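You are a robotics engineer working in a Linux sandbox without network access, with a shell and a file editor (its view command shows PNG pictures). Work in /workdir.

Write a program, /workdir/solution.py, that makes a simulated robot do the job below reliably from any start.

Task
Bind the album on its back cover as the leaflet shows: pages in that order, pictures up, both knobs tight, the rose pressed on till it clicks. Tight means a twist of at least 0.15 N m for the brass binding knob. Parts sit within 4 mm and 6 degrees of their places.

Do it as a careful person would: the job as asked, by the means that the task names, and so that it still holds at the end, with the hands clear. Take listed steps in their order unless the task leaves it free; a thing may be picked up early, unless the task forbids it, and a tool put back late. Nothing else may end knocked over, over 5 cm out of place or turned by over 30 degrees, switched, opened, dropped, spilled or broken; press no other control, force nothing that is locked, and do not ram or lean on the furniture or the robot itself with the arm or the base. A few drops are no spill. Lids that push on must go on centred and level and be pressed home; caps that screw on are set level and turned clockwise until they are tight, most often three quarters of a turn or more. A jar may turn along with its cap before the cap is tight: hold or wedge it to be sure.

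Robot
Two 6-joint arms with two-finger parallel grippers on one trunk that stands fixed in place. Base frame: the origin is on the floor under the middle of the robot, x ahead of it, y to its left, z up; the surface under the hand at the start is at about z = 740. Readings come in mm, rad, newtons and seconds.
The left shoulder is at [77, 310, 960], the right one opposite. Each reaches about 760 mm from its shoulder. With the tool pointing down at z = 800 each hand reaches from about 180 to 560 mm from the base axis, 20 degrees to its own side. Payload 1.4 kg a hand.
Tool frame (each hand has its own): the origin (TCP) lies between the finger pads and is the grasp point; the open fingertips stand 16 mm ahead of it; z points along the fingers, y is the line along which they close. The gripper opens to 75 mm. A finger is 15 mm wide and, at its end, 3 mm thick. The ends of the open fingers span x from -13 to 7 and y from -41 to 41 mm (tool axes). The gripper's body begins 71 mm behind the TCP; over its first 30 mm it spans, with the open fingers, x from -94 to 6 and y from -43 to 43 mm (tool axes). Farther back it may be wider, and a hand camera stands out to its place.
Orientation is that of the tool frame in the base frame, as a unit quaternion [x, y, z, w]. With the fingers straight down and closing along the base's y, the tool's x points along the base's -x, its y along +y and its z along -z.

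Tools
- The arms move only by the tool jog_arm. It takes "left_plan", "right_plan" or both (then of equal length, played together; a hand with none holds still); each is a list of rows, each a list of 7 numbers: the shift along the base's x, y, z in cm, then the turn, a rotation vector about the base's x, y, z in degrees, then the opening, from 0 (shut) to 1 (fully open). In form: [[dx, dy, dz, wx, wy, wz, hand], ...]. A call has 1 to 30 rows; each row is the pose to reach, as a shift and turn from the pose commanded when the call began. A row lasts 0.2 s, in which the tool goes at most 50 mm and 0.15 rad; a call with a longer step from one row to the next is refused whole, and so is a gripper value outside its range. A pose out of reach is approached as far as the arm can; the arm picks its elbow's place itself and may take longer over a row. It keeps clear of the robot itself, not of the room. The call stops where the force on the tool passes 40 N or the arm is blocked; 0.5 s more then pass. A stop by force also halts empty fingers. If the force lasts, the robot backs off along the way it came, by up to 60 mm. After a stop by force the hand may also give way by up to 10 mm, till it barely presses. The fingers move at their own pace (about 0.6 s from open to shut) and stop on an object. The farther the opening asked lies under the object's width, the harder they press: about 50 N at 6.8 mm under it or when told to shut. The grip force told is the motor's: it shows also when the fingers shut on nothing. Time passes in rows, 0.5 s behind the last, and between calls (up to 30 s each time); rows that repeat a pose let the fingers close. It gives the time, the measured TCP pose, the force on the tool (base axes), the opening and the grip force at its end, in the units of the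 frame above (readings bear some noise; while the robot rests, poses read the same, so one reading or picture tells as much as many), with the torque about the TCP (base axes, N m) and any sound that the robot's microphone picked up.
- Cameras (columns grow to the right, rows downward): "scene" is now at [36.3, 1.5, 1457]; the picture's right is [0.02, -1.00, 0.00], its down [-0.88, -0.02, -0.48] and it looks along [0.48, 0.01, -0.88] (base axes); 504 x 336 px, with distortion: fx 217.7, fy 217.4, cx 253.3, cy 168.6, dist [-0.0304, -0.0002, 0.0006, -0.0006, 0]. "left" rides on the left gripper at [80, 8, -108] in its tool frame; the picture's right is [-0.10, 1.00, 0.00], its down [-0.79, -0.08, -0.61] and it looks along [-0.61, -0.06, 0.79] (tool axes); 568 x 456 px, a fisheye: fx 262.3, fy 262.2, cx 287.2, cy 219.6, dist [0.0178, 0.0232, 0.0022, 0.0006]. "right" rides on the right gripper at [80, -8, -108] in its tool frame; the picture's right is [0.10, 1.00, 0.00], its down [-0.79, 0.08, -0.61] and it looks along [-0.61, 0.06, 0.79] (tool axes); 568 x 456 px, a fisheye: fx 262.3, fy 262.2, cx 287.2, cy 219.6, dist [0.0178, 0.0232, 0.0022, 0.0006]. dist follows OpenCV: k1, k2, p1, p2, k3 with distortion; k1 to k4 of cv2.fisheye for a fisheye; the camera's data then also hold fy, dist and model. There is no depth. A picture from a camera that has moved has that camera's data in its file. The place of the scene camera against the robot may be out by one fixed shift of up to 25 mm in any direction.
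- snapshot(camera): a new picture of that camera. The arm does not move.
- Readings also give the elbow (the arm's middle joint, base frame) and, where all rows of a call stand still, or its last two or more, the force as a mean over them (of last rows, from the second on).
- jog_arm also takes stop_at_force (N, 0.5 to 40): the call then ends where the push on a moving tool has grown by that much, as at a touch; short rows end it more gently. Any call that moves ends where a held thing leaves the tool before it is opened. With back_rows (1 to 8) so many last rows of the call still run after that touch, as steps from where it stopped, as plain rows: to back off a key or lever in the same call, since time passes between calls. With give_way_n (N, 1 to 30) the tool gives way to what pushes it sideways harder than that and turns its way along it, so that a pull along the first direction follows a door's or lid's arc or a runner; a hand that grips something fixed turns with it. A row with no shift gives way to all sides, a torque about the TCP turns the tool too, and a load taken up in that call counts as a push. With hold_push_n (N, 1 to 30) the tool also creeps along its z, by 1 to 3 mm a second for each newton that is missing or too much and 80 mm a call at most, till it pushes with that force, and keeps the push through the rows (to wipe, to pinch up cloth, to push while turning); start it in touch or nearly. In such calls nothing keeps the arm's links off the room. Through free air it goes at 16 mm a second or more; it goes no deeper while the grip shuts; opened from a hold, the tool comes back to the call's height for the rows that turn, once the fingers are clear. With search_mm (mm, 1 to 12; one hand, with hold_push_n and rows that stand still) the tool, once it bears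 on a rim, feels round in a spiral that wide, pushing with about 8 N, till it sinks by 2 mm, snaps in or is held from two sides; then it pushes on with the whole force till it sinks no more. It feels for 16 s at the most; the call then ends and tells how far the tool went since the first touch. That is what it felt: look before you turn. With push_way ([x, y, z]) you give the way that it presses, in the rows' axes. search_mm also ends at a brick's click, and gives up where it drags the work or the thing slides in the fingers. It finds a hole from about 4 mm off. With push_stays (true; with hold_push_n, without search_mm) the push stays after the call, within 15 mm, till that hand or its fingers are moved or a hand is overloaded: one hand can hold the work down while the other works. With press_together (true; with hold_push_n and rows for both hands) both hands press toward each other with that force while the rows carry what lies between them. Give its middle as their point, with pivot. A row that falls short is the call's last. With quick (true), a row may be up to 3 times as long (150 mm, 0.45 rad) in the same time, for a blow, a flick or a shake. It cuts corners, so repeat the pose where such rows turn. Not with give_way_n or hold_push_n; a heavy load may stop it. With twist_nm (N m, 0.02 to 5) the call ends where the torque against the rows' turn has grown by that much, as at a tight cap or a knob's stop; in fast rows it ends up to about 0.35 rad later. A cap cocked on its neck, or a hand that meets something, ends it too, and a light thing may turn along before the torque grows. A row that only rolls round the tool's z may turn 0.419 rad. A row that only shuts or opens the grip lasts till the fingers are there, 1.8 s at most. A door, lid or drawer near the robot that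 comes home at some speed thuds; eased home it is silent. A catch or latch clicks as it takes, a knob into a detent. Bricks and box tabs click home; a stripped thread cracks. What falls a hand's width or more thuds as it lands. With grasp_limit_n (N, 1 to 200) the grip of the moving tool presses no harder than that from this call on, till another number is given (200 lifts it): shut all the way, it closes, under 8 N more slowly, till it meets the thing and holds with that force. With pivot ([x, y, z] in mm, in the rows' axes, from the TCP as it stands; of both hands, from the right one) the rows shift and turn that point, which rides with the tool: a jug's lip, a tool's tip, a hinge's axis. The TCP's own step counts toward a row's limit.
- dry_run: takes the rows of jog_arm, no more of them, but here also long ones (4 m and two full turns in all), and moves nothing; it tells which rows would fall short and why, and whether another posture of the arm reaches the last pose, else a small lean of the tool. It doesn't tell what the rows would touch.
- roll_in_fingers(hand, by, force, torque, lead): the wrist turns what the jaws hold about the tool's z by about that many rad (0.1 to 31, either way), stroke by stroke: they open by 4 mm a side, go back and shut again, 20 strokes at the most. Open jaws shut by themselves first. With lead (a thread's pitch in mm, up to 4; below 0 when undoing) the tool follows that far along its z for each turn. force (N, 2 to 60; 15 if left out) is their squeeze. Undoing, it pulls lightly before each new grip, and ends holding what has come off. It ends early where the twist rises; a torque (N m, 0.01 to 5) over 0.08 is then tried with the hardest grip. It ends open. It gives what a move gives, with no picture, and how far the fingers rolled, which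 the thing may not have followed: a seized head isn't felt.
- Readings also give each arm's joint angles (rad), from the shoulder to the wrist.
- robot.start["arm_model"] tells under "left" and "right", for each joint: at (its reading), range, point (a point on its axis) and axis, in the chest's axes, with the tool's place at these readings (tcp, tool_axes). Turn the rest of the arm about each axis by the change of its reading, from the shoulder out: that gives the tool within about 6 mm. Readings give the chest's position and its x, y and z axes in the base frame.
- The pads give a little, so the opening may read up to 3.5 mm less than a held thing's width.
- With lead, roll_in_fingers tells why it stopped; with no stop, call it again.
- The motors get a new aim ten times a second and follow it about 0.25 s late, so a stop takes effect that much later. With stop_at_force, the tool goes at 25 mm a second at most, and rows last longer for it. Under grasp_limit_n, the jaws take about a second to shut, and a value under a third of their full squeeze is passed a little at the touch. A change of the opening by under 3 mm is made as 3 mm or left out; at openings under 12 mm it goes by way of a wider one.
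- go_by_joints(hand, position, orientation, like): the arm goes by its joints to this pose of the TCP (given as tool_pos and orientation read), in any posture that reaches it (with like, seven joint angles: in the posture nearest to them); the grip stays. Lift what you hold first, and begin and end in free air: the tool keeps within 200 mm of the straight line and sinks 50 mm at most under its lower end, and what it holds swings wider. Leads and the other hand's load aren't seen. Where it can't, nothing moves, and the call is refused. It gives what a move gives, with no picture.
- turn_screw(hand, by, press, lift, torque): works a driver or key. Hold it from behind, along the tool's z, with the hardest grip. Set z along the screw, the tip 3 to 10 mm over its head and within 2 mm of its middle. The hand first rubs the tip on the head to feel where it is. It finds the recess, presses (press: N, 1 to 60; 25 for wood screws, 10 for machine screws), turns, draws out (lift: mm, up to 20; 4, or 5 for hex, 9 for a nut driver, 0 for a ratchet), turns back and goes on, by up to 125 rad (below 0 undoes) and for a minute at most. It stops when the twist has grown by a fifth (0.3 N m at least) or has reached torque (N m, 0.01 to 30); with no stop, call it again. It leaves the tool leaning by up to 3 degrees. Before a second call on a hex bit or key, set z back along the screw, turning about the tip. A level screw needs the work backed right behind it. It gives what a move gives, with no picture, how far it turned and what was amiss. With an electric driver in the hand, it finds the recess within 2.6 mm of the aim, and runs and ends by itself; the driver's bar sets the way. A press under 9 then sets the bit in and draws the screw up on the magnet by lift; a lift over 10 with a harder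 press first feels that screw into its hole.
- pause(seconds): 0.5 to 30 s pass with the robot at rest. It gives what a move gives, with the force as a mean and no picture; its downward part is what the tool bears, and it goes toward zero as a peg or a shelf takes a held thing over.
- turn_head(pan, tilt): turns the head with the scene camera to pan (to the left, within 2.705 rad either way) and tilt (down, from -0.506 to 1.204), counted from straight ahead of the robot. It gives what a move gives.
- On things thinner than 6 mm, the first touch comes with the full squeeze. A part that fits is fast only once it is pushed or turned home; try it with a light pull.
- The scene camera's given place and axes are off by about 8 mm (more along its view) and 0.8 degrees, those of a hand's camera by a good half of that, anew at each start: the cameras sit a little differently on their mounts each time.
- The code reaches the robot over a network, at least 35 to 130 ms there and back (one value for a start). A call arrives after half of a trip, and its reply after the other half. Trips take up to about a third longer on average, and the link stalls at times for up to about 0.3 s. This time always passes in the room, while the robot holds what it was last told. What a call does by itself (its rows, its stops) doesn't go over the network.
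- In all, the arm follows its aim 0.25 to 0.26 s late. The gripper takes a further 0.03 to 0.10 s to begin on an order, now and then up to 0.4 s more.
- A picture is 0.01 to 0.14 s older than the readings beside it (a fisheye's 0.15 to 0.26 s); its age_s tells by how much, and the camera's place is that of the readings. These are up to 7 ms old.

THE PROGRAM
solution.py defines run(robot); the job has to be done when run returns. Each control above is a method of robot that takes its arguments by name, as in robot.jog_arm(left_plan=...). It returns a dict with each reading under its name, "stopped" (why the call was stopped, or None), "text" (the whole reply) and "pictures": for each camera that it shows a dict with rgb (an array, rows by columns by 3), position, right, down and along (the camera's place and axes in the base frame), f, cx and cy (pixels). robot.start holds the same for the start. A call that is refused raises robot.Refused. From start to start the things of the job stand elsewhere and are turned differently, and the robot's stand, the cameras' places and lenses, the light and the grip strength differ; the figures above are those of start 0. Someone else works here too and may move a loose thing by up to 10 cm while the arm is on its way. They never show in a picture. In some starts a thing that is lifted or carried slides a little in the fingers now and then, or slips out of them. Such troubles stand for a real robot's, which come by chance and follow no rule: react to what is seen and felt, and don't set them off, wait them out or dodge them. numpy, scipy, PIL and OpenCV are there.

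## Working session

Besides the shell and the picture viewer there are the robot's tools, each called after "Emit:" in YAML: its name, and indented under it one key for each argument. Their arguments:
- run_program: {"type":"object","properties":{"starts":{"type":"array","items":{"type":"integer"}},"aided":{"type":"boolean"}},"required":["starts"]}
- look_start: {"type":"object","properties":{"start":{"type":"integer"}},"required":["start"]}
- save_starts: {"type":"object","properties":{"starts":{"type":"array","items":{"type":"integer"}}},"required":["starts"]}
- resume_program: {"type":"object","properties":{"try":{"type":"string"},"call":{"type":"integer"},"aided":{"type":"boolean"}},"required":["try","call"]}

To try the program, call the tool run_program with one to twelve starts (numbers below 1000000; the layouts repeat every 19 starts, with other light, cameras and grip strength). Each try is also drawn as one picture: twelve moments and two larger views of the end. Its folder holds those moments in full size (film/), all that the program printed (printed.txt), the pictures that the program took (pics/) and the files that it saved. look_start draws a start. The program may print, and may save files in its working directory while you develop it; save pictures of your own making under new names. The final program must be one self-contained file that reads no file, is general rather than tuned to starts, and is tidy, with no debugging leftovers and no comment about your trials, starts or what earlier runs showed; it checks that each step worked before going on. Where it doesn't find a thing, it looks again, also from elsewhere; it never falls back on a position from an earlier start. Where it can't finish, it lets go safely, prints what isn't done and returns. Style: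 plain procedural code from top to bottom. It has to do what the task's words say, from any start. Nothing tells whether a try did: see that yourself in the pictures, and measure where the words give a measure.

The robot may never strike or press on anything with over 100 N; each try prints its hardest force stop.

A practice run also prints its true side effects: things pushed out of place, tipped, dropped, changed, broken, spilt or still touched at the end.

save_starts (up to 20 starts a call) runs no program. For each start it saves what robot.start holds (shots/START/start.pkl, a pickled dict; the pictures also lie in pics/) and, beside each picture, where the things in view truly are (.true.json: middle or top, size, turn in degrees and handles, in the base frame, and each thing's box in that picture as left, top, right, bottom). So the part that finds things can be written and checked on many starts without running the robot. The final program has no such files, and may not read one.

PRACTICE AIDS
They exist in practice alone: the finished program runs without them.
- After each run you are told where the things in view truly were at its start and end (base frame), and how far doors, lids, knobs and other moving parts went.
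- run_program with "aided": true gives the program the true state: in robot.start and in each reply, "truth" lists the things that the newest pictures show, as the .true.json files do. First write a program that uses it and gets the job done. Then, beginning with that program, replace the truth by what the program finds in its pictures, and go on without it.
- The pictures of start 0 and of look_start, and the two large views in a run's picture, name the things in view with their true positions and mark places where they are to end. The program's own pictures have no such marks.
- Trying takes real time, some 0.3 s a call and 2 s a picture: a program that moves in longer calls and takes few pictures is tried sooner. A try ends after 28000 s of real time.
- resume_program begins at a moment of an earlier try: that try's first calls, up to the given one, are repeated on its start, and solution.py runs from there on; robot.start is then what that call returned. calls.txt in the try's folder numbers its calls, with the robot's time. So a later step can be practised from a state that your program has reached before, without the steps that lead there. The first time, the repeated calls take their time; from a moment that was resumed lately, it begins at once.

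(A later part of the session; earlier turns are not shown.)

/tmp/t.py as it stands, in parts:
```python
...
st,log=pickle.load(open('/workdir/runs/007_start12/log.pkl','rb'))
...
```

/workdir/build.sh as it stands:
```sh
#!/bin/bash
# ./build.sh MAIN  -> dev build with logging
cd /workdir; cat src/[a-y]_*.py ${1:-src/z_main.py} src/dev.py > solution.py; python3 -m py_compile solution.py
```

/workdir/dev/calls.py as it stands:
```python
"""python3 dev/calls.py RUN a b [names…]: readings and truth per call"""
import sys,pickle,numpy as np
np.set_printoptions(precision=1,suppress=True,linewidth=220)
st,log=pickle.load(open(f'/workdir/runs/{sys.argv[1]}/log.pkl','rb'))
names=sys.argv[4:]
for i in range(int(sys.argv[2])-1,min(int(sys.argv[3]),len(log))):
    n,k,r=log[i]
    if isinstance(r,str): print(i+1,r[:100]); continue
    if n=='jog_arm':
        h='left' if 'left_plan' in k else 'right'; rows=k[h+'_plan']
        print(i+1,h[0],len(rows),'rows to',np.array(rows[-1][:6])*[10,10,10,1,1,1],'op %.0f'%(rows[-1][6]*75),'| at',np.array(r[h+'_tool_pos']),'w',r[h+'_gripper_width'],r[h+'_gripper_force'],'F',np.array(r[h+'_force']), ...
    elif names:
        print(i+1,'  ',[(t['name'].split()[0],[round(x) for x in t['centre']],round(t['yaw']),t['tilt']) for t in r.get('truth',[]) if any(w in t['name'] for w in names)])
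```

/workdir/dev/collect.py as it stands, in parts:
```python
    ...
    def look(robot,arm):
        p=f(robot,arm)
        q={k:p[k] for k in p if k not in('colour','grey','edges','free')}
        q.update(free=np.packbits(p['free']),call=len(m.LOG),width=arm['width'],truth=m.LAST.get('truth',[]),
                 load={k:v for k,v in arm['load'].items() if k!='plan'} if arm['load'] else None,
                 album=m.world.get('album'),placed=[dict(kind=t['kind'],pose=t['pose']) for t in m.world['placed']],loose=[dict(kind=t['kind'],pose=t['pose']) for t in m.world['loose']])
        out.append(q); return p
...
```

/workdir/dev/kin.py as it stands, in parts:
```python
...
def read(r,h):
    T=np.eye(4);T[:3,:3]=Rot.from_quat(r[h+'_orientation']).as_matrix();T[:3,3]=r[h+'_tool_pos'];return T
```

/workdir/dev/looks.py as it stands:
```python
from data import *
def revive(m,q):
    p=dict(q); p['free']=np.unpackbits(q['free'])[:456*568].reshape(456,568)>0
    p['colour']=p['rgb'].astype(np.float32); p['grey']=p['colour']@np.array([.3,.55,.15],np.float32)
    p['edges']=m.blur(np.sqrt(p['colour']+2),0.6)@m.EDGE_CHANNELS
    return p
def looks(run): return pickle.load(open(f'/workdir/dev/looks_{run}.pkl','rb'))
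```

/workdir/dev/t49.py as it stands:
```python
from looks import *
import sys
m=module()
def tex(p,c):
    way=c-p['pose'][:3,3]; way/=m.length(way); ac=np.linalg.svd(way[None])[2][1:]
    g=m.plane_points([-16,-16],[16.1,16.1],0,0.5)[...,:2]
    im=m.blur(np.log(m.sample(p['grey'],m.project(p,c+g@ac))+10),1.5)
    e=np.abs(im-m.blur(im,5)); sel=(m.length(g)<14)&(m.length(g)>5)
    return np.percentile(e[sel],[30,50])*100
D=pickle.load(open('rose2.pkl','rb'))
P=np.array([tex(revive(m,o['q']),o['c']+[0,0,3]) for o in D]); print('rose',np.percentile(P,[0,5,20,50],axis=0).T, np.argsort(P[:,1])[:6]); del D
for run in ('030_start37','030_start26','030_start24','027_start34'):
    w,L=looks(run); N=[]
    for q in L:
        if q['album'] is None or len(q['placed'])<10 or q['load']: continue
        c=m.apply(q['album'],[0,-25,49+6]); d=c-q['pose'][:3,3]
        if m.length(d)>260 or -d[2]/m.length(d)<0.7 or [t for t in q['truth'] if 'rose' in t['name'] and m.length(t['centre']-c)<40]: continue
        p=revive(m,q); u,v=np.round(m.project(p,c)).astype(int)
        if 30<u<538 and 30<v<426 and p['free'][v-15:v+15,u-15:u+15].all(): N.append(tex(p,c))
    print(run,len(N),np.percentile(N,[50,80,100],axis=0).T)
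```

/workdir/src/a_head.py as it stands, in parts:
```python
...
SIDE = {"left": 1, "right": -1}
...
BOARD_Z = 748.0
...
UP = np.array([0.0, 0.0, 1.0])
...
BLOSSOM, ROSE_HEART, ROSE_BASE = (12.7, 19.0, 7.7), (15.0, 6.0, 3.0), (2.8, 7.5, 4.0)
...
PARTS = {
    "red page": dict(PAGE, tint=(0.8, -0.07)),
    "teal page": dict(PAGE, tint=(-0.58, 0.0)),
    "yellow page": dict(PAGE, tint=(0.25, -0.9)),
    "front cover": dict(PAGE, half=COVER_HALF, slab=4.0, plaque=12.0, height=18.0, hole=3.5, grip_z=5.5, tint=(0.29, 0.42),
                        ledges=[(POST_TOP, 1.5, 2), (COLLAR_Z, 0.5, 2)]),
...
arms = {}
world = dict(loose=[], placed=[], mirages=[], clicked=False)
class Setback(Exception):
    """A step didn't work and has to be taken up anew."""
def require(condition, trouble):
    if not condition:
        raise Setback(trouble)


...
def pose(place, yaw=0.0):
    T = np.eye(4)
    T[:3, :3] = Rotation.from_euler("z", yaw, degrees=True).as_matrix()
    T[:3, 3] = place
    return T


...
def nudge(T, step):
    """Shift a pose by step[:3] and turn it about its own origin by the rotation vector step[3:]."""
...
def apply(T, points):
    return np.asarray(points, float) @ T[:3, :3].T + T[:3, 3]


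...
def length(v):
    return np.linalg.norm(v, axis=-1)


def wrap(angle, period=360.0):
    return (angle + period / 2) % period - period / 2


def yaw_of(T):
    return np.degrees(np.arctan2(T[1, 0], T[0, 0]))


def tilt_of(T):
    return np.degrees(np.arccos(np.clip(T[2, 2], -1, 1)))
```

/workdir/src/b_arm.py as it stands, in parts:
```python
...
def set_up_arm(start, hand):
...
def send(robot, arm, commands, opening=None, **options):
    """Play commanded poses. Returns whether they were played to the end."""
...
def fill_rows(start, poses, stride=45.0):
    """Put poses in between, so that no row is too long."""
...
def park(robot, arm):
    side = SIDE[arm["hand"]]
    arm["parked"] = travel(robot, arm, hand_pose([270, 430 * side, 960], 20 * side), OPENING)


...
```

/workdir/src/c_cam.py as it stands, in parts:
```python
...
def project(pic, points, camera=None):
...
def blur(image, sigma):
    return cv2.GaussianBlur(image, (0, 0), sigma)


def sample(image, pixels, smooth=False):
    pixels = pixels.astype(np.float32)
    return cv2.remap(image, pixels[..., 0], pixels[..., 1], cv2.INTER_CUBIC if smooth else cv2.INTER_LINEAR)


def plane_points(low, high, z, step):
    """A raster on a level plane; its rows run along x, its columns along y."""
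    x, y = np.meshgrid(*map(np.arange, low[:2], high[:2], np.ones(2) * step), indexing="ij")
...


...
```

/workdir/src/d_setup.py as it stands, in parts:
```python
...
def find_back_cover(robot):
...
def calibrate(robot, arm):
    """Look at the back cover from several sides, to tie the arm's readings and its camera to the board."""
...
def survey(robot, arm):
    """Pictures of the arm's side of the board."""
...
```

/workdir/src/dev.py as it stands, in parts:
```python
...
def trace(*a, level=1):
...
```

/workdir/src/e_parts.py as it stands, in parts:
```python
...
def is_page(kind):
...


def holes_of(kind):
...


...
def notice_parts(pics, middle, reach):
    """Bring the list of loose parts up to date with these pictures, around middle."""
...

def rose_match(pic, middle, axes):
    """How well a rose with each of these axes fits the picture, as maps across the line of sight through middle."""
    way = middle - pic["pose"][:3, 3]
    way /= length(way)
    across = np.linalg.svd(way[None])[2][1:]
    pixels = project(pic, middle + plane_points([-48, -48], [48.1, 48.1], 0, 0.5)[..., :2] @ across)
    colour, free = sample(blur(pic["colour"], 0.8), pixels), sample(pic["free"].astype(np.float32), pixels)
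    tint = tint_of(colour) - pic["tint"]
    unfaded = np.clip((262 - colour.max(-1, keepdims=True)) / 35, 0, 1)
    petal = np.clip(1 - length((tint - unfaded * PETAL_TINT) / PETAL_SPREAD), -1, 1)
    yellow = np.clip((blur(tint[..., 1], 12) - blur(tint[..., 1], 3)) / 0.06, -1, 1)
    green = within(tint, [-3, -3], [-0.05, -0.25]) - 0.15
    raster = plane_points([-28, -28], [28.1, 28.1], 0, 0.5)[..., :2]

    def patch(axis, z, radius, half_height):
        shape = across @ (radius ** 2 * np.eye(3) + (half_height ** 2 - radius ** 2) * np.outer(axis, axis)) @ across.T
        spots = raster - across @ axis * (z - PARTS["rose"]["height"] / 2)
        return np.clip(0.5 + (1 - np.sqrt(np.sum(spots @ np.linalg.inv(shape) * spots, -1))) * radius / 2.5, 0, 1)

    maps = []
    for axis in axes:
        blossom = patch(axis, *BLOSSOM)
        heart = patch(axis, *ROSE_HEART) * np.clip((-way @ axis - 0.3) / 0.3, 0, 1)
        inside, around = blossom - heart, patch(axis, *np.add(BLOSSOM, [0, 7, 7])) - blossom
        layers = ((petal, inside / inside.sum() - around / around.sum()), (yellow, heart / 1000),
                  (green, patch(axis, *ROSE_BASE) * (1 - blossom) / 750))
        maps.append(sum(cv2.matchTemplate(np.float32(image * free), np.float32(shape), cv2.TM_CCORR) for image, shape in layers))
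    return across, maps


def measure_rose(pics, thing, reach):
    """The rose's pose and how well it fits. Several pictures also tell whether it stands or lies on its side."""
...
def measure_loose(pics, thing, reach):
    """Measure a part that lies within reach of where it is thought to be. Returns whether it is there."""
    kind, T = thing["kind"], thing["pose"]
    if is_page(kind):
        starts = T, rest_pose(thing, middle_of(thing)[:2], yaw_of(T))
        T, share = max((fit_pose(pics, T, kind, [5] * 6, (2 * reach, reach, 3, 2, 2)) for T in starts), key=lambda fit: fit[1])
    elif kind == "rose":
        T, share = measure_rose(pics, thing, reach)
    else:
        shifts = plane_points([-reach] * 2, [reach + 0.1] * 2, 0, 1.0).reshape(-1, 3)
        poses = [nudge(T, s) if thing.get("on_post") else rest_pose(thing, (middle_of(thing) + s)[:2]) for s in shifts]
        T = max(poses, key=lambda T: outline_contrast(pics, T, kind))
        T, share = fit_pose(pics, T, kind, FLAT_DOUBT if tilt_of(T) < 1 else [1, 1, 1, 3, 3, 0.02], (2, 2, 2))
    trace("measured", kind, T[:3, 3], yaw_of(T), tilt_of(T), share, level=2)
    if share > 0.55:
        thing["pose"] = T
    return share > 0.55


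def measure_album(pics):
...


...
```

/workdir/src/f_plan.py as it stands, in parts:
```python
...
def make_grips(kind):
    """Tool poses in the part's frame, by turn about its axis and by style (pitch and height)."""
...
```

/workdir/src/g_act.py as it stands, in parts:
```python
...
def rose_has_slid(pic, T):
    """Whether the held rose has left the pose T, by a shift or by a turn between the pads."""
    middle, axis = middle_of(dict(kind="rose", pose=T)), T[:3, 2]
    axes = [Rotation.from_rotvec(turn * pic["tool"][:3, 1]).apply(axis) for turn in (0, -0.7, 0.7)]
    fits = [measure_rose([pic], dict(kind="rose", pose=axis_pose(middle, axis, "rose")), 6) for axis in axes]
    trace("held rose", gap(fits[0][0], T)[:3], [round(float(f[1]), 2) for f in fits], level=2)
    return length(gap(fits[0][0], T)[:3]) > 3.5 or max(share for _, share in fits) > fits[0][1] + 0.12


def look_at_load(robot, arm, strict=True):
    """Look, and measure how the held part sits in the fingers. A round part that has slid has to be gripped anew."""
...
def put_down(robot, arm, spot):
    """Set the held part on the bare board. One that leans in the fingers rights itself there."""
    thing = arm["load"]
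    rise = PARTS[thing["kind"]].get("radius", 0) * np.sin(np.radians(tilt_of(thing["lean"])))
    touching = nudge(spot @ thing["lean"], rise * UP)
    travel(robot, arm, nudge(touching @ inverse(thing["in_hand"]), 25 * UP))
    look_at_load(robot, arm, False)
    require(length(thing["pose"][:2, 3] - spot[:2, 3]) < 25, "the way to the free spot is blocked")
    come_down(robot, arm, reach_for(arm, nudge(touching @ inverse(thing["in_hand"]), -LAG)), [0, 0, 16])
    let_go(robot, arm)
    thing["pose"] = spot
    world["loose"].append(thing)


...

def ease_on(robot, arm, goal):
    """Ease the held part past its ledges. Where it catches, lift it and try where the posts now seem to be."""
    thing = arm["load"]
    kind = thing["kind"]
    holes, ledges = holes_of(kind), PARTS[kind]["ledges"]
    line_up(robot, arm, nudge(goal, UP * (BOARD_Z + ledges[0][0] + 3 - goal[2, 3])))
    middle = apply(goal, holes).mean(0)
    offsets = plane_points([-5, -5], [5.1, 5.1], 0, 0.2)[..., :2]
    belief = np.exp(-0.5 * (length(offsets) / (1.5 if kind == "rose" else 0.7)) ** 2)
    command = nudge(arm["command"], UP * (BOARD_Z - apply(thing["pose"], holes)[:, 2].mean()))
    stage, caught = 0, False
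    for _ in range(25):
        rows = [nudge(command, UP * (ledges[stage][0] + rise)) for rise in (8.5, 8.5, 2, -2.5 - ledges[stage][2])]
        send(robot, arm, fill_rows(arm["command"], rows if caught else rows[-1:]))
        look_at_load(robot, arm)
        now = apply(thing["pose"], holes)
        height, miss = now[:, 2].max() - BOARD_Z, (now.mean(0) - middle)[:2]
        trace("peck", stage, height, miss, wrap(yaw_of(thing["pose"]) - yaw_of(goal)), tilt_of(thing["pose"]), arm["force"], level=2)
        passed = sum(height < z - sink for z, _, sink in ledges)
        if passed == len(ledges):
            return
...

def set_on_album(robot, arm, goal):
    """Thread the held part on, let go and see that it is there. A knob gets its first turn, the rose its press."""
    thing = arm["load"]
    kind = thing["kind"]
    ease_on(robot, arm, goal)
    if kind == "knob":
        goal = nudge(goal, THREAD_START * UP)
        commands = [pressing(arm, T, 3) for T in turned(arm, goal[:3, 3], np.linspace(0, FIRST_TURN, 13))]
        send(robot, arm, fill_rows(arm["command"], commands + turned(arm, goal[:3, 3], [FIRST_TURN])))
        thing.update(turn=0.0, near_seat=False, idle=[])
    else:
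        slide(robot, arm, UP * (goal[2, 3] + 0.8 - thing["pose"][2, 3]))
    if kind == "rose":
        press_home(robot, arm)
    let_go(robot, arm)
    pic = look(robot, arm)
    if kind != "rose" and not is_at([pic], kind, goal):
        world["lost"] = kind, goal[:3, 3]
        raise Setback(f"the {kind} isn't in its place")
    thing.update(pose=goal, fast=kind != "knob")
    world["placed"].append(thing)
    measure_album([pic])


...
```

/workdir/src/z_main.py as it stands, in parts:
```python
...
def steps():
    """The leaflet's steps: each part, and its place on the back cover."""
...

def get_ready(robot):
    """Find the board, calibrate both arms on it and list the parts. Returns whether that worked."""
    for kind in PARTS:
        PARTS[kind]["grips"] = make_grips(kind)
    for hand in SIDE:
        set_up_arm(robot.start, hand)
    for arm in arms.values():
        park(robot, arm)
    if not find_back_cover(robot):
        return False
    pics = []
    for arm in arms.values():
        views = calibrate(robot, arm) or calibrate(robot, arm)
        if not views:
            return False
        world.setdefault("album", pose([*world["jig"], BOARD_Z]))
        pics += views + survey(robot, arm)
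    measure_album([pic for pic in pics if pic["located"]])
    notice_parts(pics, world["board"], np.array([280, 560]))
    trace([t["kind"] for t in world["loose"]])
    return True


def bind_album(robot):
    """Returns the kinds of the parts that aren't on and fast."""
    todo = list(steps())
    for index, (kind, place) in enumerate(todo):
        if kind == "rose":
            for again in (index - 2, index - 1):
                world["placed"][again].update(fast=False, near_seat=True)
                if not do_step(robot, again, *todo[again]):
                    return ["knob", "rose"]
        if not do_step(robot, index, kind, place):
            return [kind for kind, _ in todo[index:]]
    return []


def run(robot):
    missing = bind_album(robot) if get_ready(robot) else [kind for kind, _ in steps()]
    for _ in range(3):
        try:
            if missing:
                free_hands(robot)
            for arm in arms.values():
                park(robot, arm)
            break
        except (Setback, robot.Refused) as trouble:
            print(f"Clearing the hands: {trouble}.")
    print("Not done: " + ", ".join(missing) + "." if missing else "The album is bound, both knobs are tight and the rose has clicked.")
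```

```bash
cd /workdir && cat > dev/ed.py <<'E'
A,B,C,D,E,F,G,Z=['/workdir/src/%s.py'%n for n in 'a_head b_arm c_cam d_setup e_parts f_plan g_act z_main'.split()]
def sub(path, old, new):
    s=open(path).read(); assert s.count(old)==1,(path,old[:70],s.count(old)); open(path,'w').write(s.replace(old,new))
def between(path, first, last, new):
    s=open(path).read(); a=s.index(first); b=s.index(last,a) if last else len(s); open(path,'w').write(s[:a]+new+s[b:])
E
cd dev && python3 - <<'X'
from ed import *
sub(E,'''def rose_match(pic, middle, axes):
    """How well a rose with each of these axes fits the picture, as maps across the line of sight through middle."""
    way = middle - pic["pose"][:3, 3]
    way /= length(way)
    across = np.linalg.svd(way[None])[2][1:]
    pixels = project(pic, middle + plane_points([-48, -48], [48.1, 48.1], 0, 0.5)[..., :2] @ across)
''','''def facing(pic, middle, half):
    """The line of sight to middle, two directions across it, and the pixels of a raster that lies in them."""
    way = middle - pic["pose"][:3, 3]
    way /= length(way)
    across = np.linalg.svd(way[None])[2][1:]
    return way, across, project(pic, middle + plane_points([-half] * 2, [half + 0.1] * 2, 0, 0.5)[..., :2] @ across)


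def roughness(pic, middle):
    """Petals are shaded all over; the plaque, which has their colour, is smooth."""
    light = blur(np.log(sample(pic["grey"], facing(pic, middle, 11)[2]) + 10), 1.5)
    return np.percentile(np.abs(light - blur(light, 5)), 30)


def rose_match(pic, middle, axes):
    """How well a rose with each of these axes fits the picture, as maps across the line of sight through middle."""
    way, across, pixels = facing(pic, middle, 48)
''')
sub(E,'''        T, share = measure_rose(pics, thing, reach)
    else:''','''        T, share = measure_rose(pics, thing, reach)
        share *= sum(roughness(pic, apply(T, BLOSSOM[0] * UP)) - 0.0125 for pic in pics) > 0
    else:''')
sub(G,'[:3]) > 3.5 or max','[:3]) > 4.5 or max')
sub(G,'-2.5 - ledges[stage][2])]','-3.3 - ledges[stage][2])]')
X
cd .. && ./build.sh && cd dev && python3 - <<'X'
s=open('t49.py').read(); a=s.index('def tex'); b=s.index('D=pickle')
open('t49.py','w').write(s[:a]+'def tex(p,c): return np.array([m.roughness(p,c)*100]*2)\n'+s[b:])
X
python3 t49.py; cd ..; python3 dev/summ.py 030_start30 030_start31 030_start37 030_start26 030_start24| cut -c1-170
```

```text
rose [[1.6  2.27 3.41 5.52]
 [1.6  2.27 3.41 5.52]] [20 22 11 14 61 65]
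030_start37 24 [[0.3  0.35 0.68]
 [0.3  0.35 0.68]]
030_start26 21 [[0.24 0.29 1.04]
 [0.24 0.29 1.04]]
030_start24 4 [[0.61 0.98 1.42]
 [0.61 0.98 1.42]]
027_start34 30 [[0.48 0.52 0.87]
 [0.48 0.52 0.87]]
== 030_start30
  31 red page    r p15. c17.8 RELAY miss0 peck0 m0.9 m0.97
  45 red page    l p35. c7.97 miss3 peck2 m0.98 m0.95 at0.94
  71 ring        l p5. c0.55 miss1 peck7 m0.95 m0.93 at0.82
 102 ring        l p5. c0.53 miss3 peck3 m0.95 m0.95 at0.87
 129 teal page   l p10. c3.1 miss4 peck2 m0.93 m0.96 at0.94
 156 ring        l p5. c0.55 miss2 peck2 m1.0 m0.97 at0.98
 179 ring        l p5. c0.53 miss4 peck6 m0.97 m0.95 at0.9
 214 yellow page l p10. c3.1 miss4 peck2 m0.9 m0.95 at0.94
 241 ring        l p5. c0.55 miss2 peck2 m1.0 m1.0 at0.77
 265 ring        l p15. c1.15 miss0 peck0 m0.87 m0.85 <275:the ring slipped out of the fingers> m0.93
 287 ring        l p15. c1.1 miss2 peck10 m0.9 m0.77 at0.85
 327 front cover l p20. c3.98 miss6 peck2 m0.97 m0.96 at0.97
 358 knob        l p10. c0.29 miss4 peck1 m0.92 m0.96 at0.96 at0.88
 498 knob        l p10. c0.38 miss4 peck1 m0.98 m1.0 at0.98 at0.94 at0.96 at0.98 at0.79 at0.9 m1.0
 658 rose        r p35. c5.65 miss2 peck9 m0.75 m0.68 at0.72
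== 030_start31
  33 red page    l p25. c5.06 miss1 peck2 m0.9 m0.94 at0.95
  55 ring        l p5. c0.52 miss3 peck4 m0.97 m0.95 at0.85
  84 ring        l p5. c0.52 miss3 peck2 m1.0 m1.0 at0.82
 109 teal page   l p5. c3.0 miss3 peck3 m0.89 m0.85 at0.87
 136 ring        l p5. c0.53 miss2 peck2 m0.93 m0.93 at0.8
 159 ring        l p5. c0.53 miss2 peck2 m0.98 m0.98 at0.92
 182 yellow page l p5. c3.0 miss2 peck3 m0.91 m0.95 at0.92
 207 ring        l p10. c0.74 miss2 peck2 m1.0 m0.93 at0.77
 230 ring        l p5. c0.91 miss2 peck3 m1.0 m1.0 at0.85
 255 front cover l p5. c3.78 miss3 peck2 m0.98 m0.91 at0.89
 281 knob        l p5. c0.19 miss2 peck1 m1.0 m0.98 at0.83 at0.92
 394 knob        l p20. c9.02 RELAY miss0 peck0 m1.0 m0.9
 408 knob        l p5. c0.19 miss2 peck1 m0.96 m1.0 at0.71 at0.9 at0.94 at0.96 at0.88 at0.88 m0.97
 551 rose        r p35. c5.7 miss2 peck1 m0.72 m0.71 at0.68
== 030_start37
  35 red page    r p5. c3.09 miss4 peck2 m0.94 m0.95 at0.92
  62 ring        l p10. c0.64 miss2 peck3 m1.0 m0.98 at0.87
  88 ring        l p5. c0.53 miss0 peck0 m1.0 m1.0 slid2.63/0.98@100 <100:the ring slid in the fingers> slid2.59/1.0@102
 105 ring        l p5. c0.53 miss4 peck2 m1.0 m1.0 at0.85
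 134 teal page   l p15. c3.46 miss3 peck23 m0.9 m0.93 at0.94
 201 ring        l p5. c0.63 miss0 peck0 m0.98 OOR m0.95 <208:the fingers missed the ring>
 210 ring        l p5. c0.63 miss1 peck2 m1.0 m0.97 at0.88
 232 ring        l p5. c0.56 miss3 peck4 m1.0 m1.0 at0.85
 261 yellow page l p15. c3.45 miss3 peck2 m0.91 m0.99 at0.94
 286 ring        l p10. c0.66 miss1 peck5 m0.98 m0.98 at0.78
 313 ring        r p15. c0.97 miss4 peck3 m1.0 m0.98 at0.82
 343 front cover r p5. c3.61 miss3 peck4 m0.97 m0.95 at0.96
 373 knob        l p10. c0.3 miss1 peck1 m0.98 m0.98 at0.98 at0.98
 493 knob        l p5. c0.27 miss3 peck1 m0.98 m0.85 at0.69 at0.96 at1.0 at0.94 at0.89 at0.84 m0.85
 684 rose        r p35. c9.61 RELAY miss0 peck0 m0.65 m0.62 m1.02
 704 rose        r p5. c1.64 miss2 peck1 m1.01 m0.94 at0.96
== 030_start26
  33 red page    r p15. c13.01 RELAY miss8 peck7 m0.85 m0.88 m0.89 slid2.01/0.84@66 at0.89
  80 ring        l p5. c0.52 miss2 peck7 m1.0 m0.95 at0.83
 115 ring        l p5. c0.53 miss3 peck2 m1.0 m1.0 at0.9
 141 teal page   l p5. c3.0 miss4 peck2 m0.94 m0.95 at0.95
 168 ring        l p5. c0.53 miss2 peck2 m0.95 m0.97 at0.88
 191 ring        l p5. c0.52 miss4 peck2 m0.95 m0.95 at0.92
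 218 yellow page l p5. c3.0 miss5 peck2 m0.94 m0.94 at0.96
 247 ring        l p5. c0.52 miss2 peck2 m0.97 m1.0 at0.78
 270 ring        l p10. c1.73 miss3 peck2 m0.9 m0.78 at0.8
 295 front cover l p5. c3.0 miss3 peck2 m0.98 m0.97 at0.94
 320 knob        l p5. c0.21 miss4 peck1 m1.0 m0.94 at0.77 at0.96
 432 knob        l p25. c12.39 RELAY miss0 peck0 m0.4 <435:the knob isn't where it was> m0.96
 444 knob        l p25. c12.76 RELAY miss0 peck0 m0.98 m0.79
 458 knob        l p5. c0.19 miss2 peck1 m1.0 m0.98 at0.79 at0.98 at1.0 at0.96 at0.85 at0.89
== 030_start24
  35 red page    r p15. c3.48 miss3 peck2 m0.94 m0.97 at0.96
  60 ring        l p5. c0.53 miss2 peck4 m1.0 m1.0 at0.78
  90 ring        l p5. c0.53 miss2 peck6 m0.98 m1.0 at0.8
 121 teal page   l p5. c3.0 miss4 peck3 m0.93 m0.92 at0.94
 150 ring        l p5. c0.52 miss3 peck2 m0.97 m0.9 at0.82
 175 ring        l p5. c0.53 miss2 peck2 m1.0 m0.98 at0.87
 198 yellow page l p5. c3.0 miss2 peck2 m0.92 m0.96 at0.97
 221 ring        l p5. c0.57 miss1 peck4 m1.0 m0.98 at0.83
 246 ring        r p25. c2.2 miss0 peck0 m1.0 m0.25 <251:the ring has moved>
 253 ring        r p25. c2.2 miss0 peck0 m0.08 <255:the ring isn't where it was> m0.98
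 263 ring        r p25. c2.2 miss5 peck12 m1.0 m0.92 at0.82
 312 front cover l p5. c3.03 miss3 peck2 m0.96 m0.96 at0.97
 338 knob        l p20. c2.61 miss2 peck1 m0.98 m0.92 at0.96 at0.98
 450 knob        l p25. c7.84 RELAY miss0 peck0 m1.0 m0.73
 465 knob        l p5. c0.19 miss2 peck1 m0.96 m0.92 at0.81 at0.96 at0.94 at0.92 at0.83 at0.92 m0.96
 628 rose        r p15. c2.03 miss0 peck0 m0.71 m0.45 STOP@634 <635:the fingers missed the rose> m0.82
 644 rose        r p15. c2.03 miss3 peck1 m0.88 m0.74 at0.84 <691:the rose doesn't click> <700:the rose doesn't click> <709:the rose doesn't click> <718:the rose doesn't 
```

```bash
cd /workdir/dev && python3 - <<'X'
from ed import *
sub(E,'''share *= sum(roughness(pic, apply(T, BLOSSOM[0] * UP)) - 0.0125 for pic in pics) > 0''','''share *= len(pics) < 2 or np.mean([roughness(pic, apply(T, BLOSSOM[0] * UP)) for pic in pics]) > 0.015''')
X
cd ..; cat > dev/tr.sh <<'E'
#!/bin/bash
# dev/tr.sh RUN a b [grep -E pattern]: trace lines of calls a..b
awk -v a=$2 -v b=$3 '{n=substr($1,2)+0; if(n>=a&&n<=b) print}' /workdir/runs/$1/trace.txt | grep -v " cell \| look " | grep -E "${4:-.}" | cut -c1-150
E
chmod +x dev/tr.sh; dev/tr.sh 030_start37 143 200 "miss|peck"; python3 dev/calls.py 030_start37 150 162 teal back | cut -c1-200
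```

```text
[147 232s] miss [2.12 2.54 0.84 2.12 2.64 1.17] 0.3 [ 0.5 -0.9  0.7]
[149 234s] miss [1.56 0.27 2.09 1.56 0.43 2.09] 0.2 [ 0.1 -0.5 -0.6]
[151 236s] miss [-0.26  0.39  0.87 -0.27  0.15  0.77] 0.22 [ 0.3  0.8 -0.5]
[153 237s] peck 0 47.45 [ 1.12 -0.76] -0.29 0.37 [-0.5  0.6  0.6]
[155 239s] peck 0 48.66 [-2.43  2.43] -0.25 0.74 [ 0.8 -1.3  3.1]
[157 241s] peck 0 48.01 [ 1.11 -1.06] 0.05 0.2 [-2.5  1.4 -1.8]
[159 242s] peck 0 48.6 [-2.26  2.3 ] 0.11 0.65 [ 0.5 -1.9  2.6]
[161 244s] peck 0 48.73 [ 2.32 -0.84] 0.15 0.22 [ 0.3 -0.8  0.8]
[163 246s] peck 0 48.69 [-2.51  3.41] 0.12 0.95 [ 0.6 -2.   4.3]
[165 248s] peck 0 49.02 [ 2.77 -1.09] 0.15 0.46 [ 0.2 -0.8  1.7]
[167 249s] peck 0 48.53 [-1.93  2.8 ] 0.2 0.51 [-0.4  0.9  3. ]
[169 251s] peck 0 49.12 [ 0.63 -0.21] 0.15 0.3 [ 0.  -0.9 -0.6]
[171 253s] peck 0 46.73 [-0.16 -0.3 ] -0.02 0.15 [ 1.  -0.8 -0.5]
[173 255s] peck 0 46.13 [-1.4   0.64] 0.08 0.16 [ 1.6 -1.2  0.3]
[175 256s] peck 1 40.31 [-1.07  0.48] -0.07 0.16 [ 0.2 -0.4  0. ]
[177 258s] peck 1 40.5 [-1.22  0.5 ] -0.11 0.16 [-0.1  0.9  0.9]
[179 259s] peck 1 42.29 [-0.34 -0.  ] -0.04 0.05 [ 1.6 -2.   0.7]
[181 261s] peck 1 41.03 [-0.83  0.21] -0.15 0.06 [ 1.6 -2.9  1.2]
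[183 263s] peck 1 41.15 [-1.02  0.72] -0.09 0.12 [ 1.4 -1.9  1.9]
[185 264s] peck 1 41.22 [-1.6   1.13] -0.21 0.19 [-0.7 -1.8  3.3]
[187 266s] peck 1 41.59 [-0.23  1.79] -0.06 0.21 [ 0.7 -2.   1.8]
[189 268s] peck 1 41.64 [0.1  0.98] 0.17 0.21 [ 1.4 -1.8  1.9]
[191 270s] peck 1 41.55 [0.14 1.44] 0.26 0.29 [ 2.8 -2.2  1.6]
[193 271s] peck 1 41.49 [-1.35  2.67] -0.09 0.65 [ 2.5 -2.7  5.2]
[195 273s] peck 1 41.72 [0.23 1.25] -0.09 0.47 [ 1.4 -1.6  2.5]
[197 275s] peck 1 36.69 [0.03 1.65] -0.37 0.46 [ 0.4 -0.7  0.7]
150 l 7 rows to [ 0.8  0.3  1.4 -0.1 -0.  -0.1] op 0 | at [447.5 -17.4 819.5] w 49.0 58.0 F [ 0.3  0.8 -0.5] Mz 0.03   
151    [('teal', [450, -1, 805], -91, 0), ('back', [451, -1, 772], -90, 0)]
152 l 1 rows to [ 0.   0.  -6.7  0.   0.   0. ] op 0 | at [448.2 -17.9 816.3] w 49.0 58.3 F [-0.5  0.6  0.6] Mz 0.01   
153    [('teal', [451, -2, 802], -91, 1), ('back', [451, -1, 772], -90, 0)]
154 l 4 rows to [-0.9  0.8  0.  -0.  -0.   0.2] op 0 | at [444.9 -15.  816.1] w 49.0 58.3 F [ 0.8 -1.3  3.1] Mz 0.05   
155    [('teal', [447, 1, 802], -91, 1), ('back', [451, -1, 772], -90, 0)]
156 l 4 rows to [ 1.6 -1.5  0.  -0.  -0.   0.2] op 0 | at [448.4 -18.  815.4] w 49.0 57.7 F [-2.5  1.4 -1.8] Mz 0.0   
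157    [('teal', [451, -2, 801], -91, 0), ('back', [451, -1, 772], -90, 0)]
158 l 4 rows to [-1.4  1.   0.   0.  -0.  -0. ] op 0 | at [445.7 -15.3 816.2] w 49.0 57.9 F [ 0.5 -1.9  2.6] Mz 0.05   
159    [('teal', [448, 1, 802], -91, 0), ('back', [451, -1, 772], -90, 0)]
160 l 4 rows to [ 1.  -1.3  0.   0.   0.  -0.1] op 0 | at [450.  -18.1 816.9] w 49.0 57.6 F [ 0.3 -0.8  0.8] Mz 0.0   
161    [('teal', [452, -2, 802], -91, 1), ('back', [451, -1, 772], -90, 0)]
162 l 4 rows to [-2.2  0.9  0.  -0.  -0.  -0.1] op 0 | at [445.3 -14.2 815.6] w 49.0 57.8 F [ 0.6 -2.   4.3] Mz 0.11   
```

```bash
cd /workdir; dev/tr.sh 030_start37 201 212; python3 dev/calls.py 030_start37 202 208 | cut -c1-200; dev/tr.sh 030_start24 246 256;  python3 dev/calls.py 030_start24 247 255 ring | cut -c1-260
```

```text
[201 279s] is at teal page [-0.12  1.51 -0.42  0.18  0.52 -0.19] 0.94
[201 279s] album [0.49 1.27] 0.14 0.98
[201 279s] STEP ring left [5. 0.] 0.63 False [355.5 116.  748. ]
[203 285s] measured ring [357.51 115.56 748.  ] 0.0 0.0 0.98
[204 287s] TEXT left hand out of reach, approached as far as the arm can: row 5 (row 5: joint 6 at its end (1 is at the shoulder); short by 1.0 mm and
[205 287s] measured ring [357.37 115.68 748.  ] 0.0 0.0 0.95
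[205 287s] grip miss [   0.77    0.63  -28.63   -0.53    0.7  -132.26] [-0.9 -0.1 -1.4]
[206 288s] TEXT left hand out of reach, approached as far as the arm can: row 1 (row 1: joint 6 at its end (1 is at the shoulder); short by 2.0 mm and
[208 290s] shut [ -1.82   0.07  34.09   0.8   -0.77 131.97] [ 0.34 -0.22 -0.22] 0.0
[208 290s] SETBACK the fingers missed the ring
[210 293s] STEP ring left [5. 0.] 0.63 False [357.37 115.68 748.  ]
202 l 24 rows to [ -99.   122.8  -26.2    2.7    5.1 -118.9] op 32 | at [350.2 108.  805.7] w 31.9 0.0 F [-0.1  0.3  0.7] Mz -0.02   
204 l 27 rows to [  -1.4   -3.1  -34.7  -11.5   -1.5 -164.5] op 32 | at [349.7 105.5 796.9] w 31.9 0.1 F [-0.9 -0.1 -1.4] Mz 0.02   OOR
206 l 17 rows to [   0.8    0.6  -34.6   -0.5    0.7 -132.2] op 32 | at [348.6 105.6 796.5] w 31.9 0.0 F [ 0.   0.2 -0.7] Mz 0.04   OOR
207 l 2 rows to [0. 0. 0. 0. 0. 0.] op 0 | at [348.  105.8 796.4] w 0.0 44.2 F [ 0.1  0.4 -1.1] Mz 0.0   
[246 322s] is at ring [-0.45  0.11  0.    0.   -0.   -0.  ] 0.83
[246 322s] album [-0.59 -0.81] 0.34 0.87
[246 322s] STEP ring right [25.  0.] 2.2 False [ 372.1 -282.1  748. ]
[249 330s] measured ring [ 377.65 -277.96  748.  ] 0.0 0.0 1.0
[251 333s] measured ring [ 378.71 -279.49  748.  ] 0.0 0.0 0.25
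[251 333s] SETBACK the ring has moved
[253 336s] STEP ring right [25.  0.] 2.2 False [ 377.65 -277.96  748.  ]
[255 338s] measured ring [ 381.77 -273.98  748.  ] -0.0 0.0 0.08
[255 338s] SETBACK the ring isn't where it was
247 l 15 rows to [-156.2  273.1  123.6   -1.     6.6   19.7] op 75 | at [276.2 434.7 958.2] w 75.0 0.2 F [ 1.   0.1 -0.3] Mz 0.03   
248 r 14 rows to [  96.5  155.2 -153.3   -4.5  -24.7   19.7] op 32 | at [ 378.3 -276.9  806.5] w 32.4 0.1 F [0.1 1.1 0.5] Mz 0.01   
249    [('wooden', [367, 162, 770], -23, 0), ('wooden', [431, 162, 781], 174, 0), ('wooden', [367, 162, 759], -21, 0), ('wooden', [431, 162, 770], -24, 0), ('wooden', [427, -235, 752], 168, 0), ('wooden', [431, 162, 759], -158, 0)]
250 r 7 rows to [  5.1   3.2 -35.8  -0.1  -0.2   0. ] op 32 | at [ 384.1 -273.3  770.6] w 32.4 0.1 F [ 0.4 -0.7  0.2] Mz 0.02   
251    [('wooden', [367, 162, 770], -23, 0), ('wooden', [431, 162, 781], 174, 0), ('wooden', [367, 162, 759], -21, 0), ('wooden', [431, 162, 770], -24, 0), ('wooden', [427, -235, 752], 168, 0), ('wooden', [431, 162, 759], -158, 0)]
252 r 2 rows to [0. 0. 0. 0. 0. 0.] op 44 | at [ 384.2 -273.7  770.4] w 44.4 0.0 F [0.  0.8 1.3] Mz -0.03   
253 r 4 rows to [ 0.  0. 45.  0.  0.  0.] op 44 | at [ 380.9 -273.6  811.2] w 44.4 0.1 F [-0.7 -0.8  0.1] Mz 0.02   
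254 r 8 rows to [ 0.6 -2.2 -8.1 -0.1  0.  15. ] op 32 | at [ 383.8 -276.   807.1] w 32.4 0.0 F [ 0.9 -0.4  0.6] Mz 0.0   
255    [('wooden', [367, 162, 770], -23, 0), ('wooden', [431, 162, 781], 174, 0), ('wooden', [367, 162, 759], -21, 0), ('wooden', [431, 162, 770], -24, 0), ('wooden', [427, -235, 752], 168, 0), ('wooden', [431, 162, 759], -158, 0)]
```

```bash
cd /workdir/dev && python3 - <<'X'
from ed import *
sub(G,'''    thing["pose"] = spot
''','''    thing["pose"] = spot if is_page(thing["kind"]) else pose(spot[:3, 3])
''')
between(G,'''    stage, caught = 0, False
''','def set_on_album','''    stage, caught, gain, last = 0, False, 0.7, np.zeros(3)
    for _ in range(25):
        top, _, sink = ledges[stage]
        rows = [nudge(command, UP * (top + rise)) for rise in (8.5, 8.5, 2, -3 - sink, -6 - sink)]
        passed = sink_to(robot, arm, rows[:4] if caught else rows[3:4])
        miss = (apply(thing["pose"], holes).mean(0) - middle)[:2]
        turn = np.radians(wrap(yaw_of(goal) - yaw_of(thing["pose"]))) * UP * is_page(kind)
        trace("peck", stage, apply(thing["pose"], holes)[:, 2].max() - BOARD_Z, miss, np.degrees(turn[2]), tilt_of(thing["pose"]), arm["force"], level=2)
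        if passed <= stage and arm["force"][2] < 2:
            passed = sink_to(robot, arm, rows[4:])
            trace("deeper", apply(thing["pose"], holes)[:, 2].max() - BOARD_Z, (apply(thing["pose"], holes).mean(0) - middle)[:2], arm["force"], level=2)
        if passed == len(ledges):
            return
        stage, caught = passed, passed <= stage
        for k, (_, play, _) in enumerate(ledges[:passed + caught]):
            belief = belief * (0.5 + 0.45 * np.tanh((length(offsets - miss) - play) / 0.4) * (1 if k == passed else -1))
        if caught:
            aim = offsets[np.unravel_index(blur(belief, 2).argmax(), belief.shape)]
            shift = np.r_[aim - miss, 0] + np.cross(turn, command[:3, 3] - middle)
            gain = max(0.35, 0.65 * gain) if shift @ last < 0 else min(0.7, 1.3 * gain)
            command, last = nudge(command, gain * np.r_[shift, turn]), shift
    raise Setback(f"the {kind} doesn't go on")


''')
sub(G,'''def ease_on(robot, arm, goal):''','''def sink_to(robot, arm, commands):
    """Play these commands and look. Returns how many of its ledges the held part is past."""
    send(robot, arm, fill_rows(arm["command"], commands))
    look_at_load(robot, arm)
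    kind = arm["load"]["kind"]
    height = apply(arm["load"]["pose"], holes_of(kind))[:, 2].max() - BOARD_Z
    return sum(height < top - sink for top, _, sink in PARTS[kind]["ledges"])


def ease_on(robot, arm, goal):''')
sub(Z,'''def run(robot):
    missing = bind_album(robot) if get_ready(robot) else [kind for kind, _ in steps()]
''','''def run(robot):
    for kind in PARTS:
        PARTS[kind]["grips"] = make_grips(kind)
    missing = [kind for kind, _ in steps()]
    for hand in SIDE:
        set_up_arm(robot.start, hand)
    for _ in range(2):
        try:
            get_ready(robot)
        except (Setback, robot.Refused) as trouble:
            print(f"Getting ready: {trouble}.")
        else:
            missing = bind_album(robot)
            break
''')
between(Z,'def get_ready','def bind_album','''def get_ready(robot):
    """Find the board, calibrate both arms on it and list the parts."""
    for arm in arms.values():
        park(robot, arm)
    require("board" in world or find_back_cover(robot), "the back cover isn't to be seen")
    pics = []
    for arm in arms.values():
        views = calibrate(robot, arm) or calibrate(robot, arm)
        require(views, f"the {arm['hand']} camera can't be located on the board")
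        world.setdefault("album", pose([*world["jig"], BOARD_Z]))
        pics += views + survey(robot, arm)
    measure_album([pic for pic in pics if pic["located"]])
    notice_parts(pics, world["board"], np.array([280, 560]))
    trace([t["kind"] for t in world["loose"]])


''')
X
cd .. && ./build.sh
```

```text
(no output)
```

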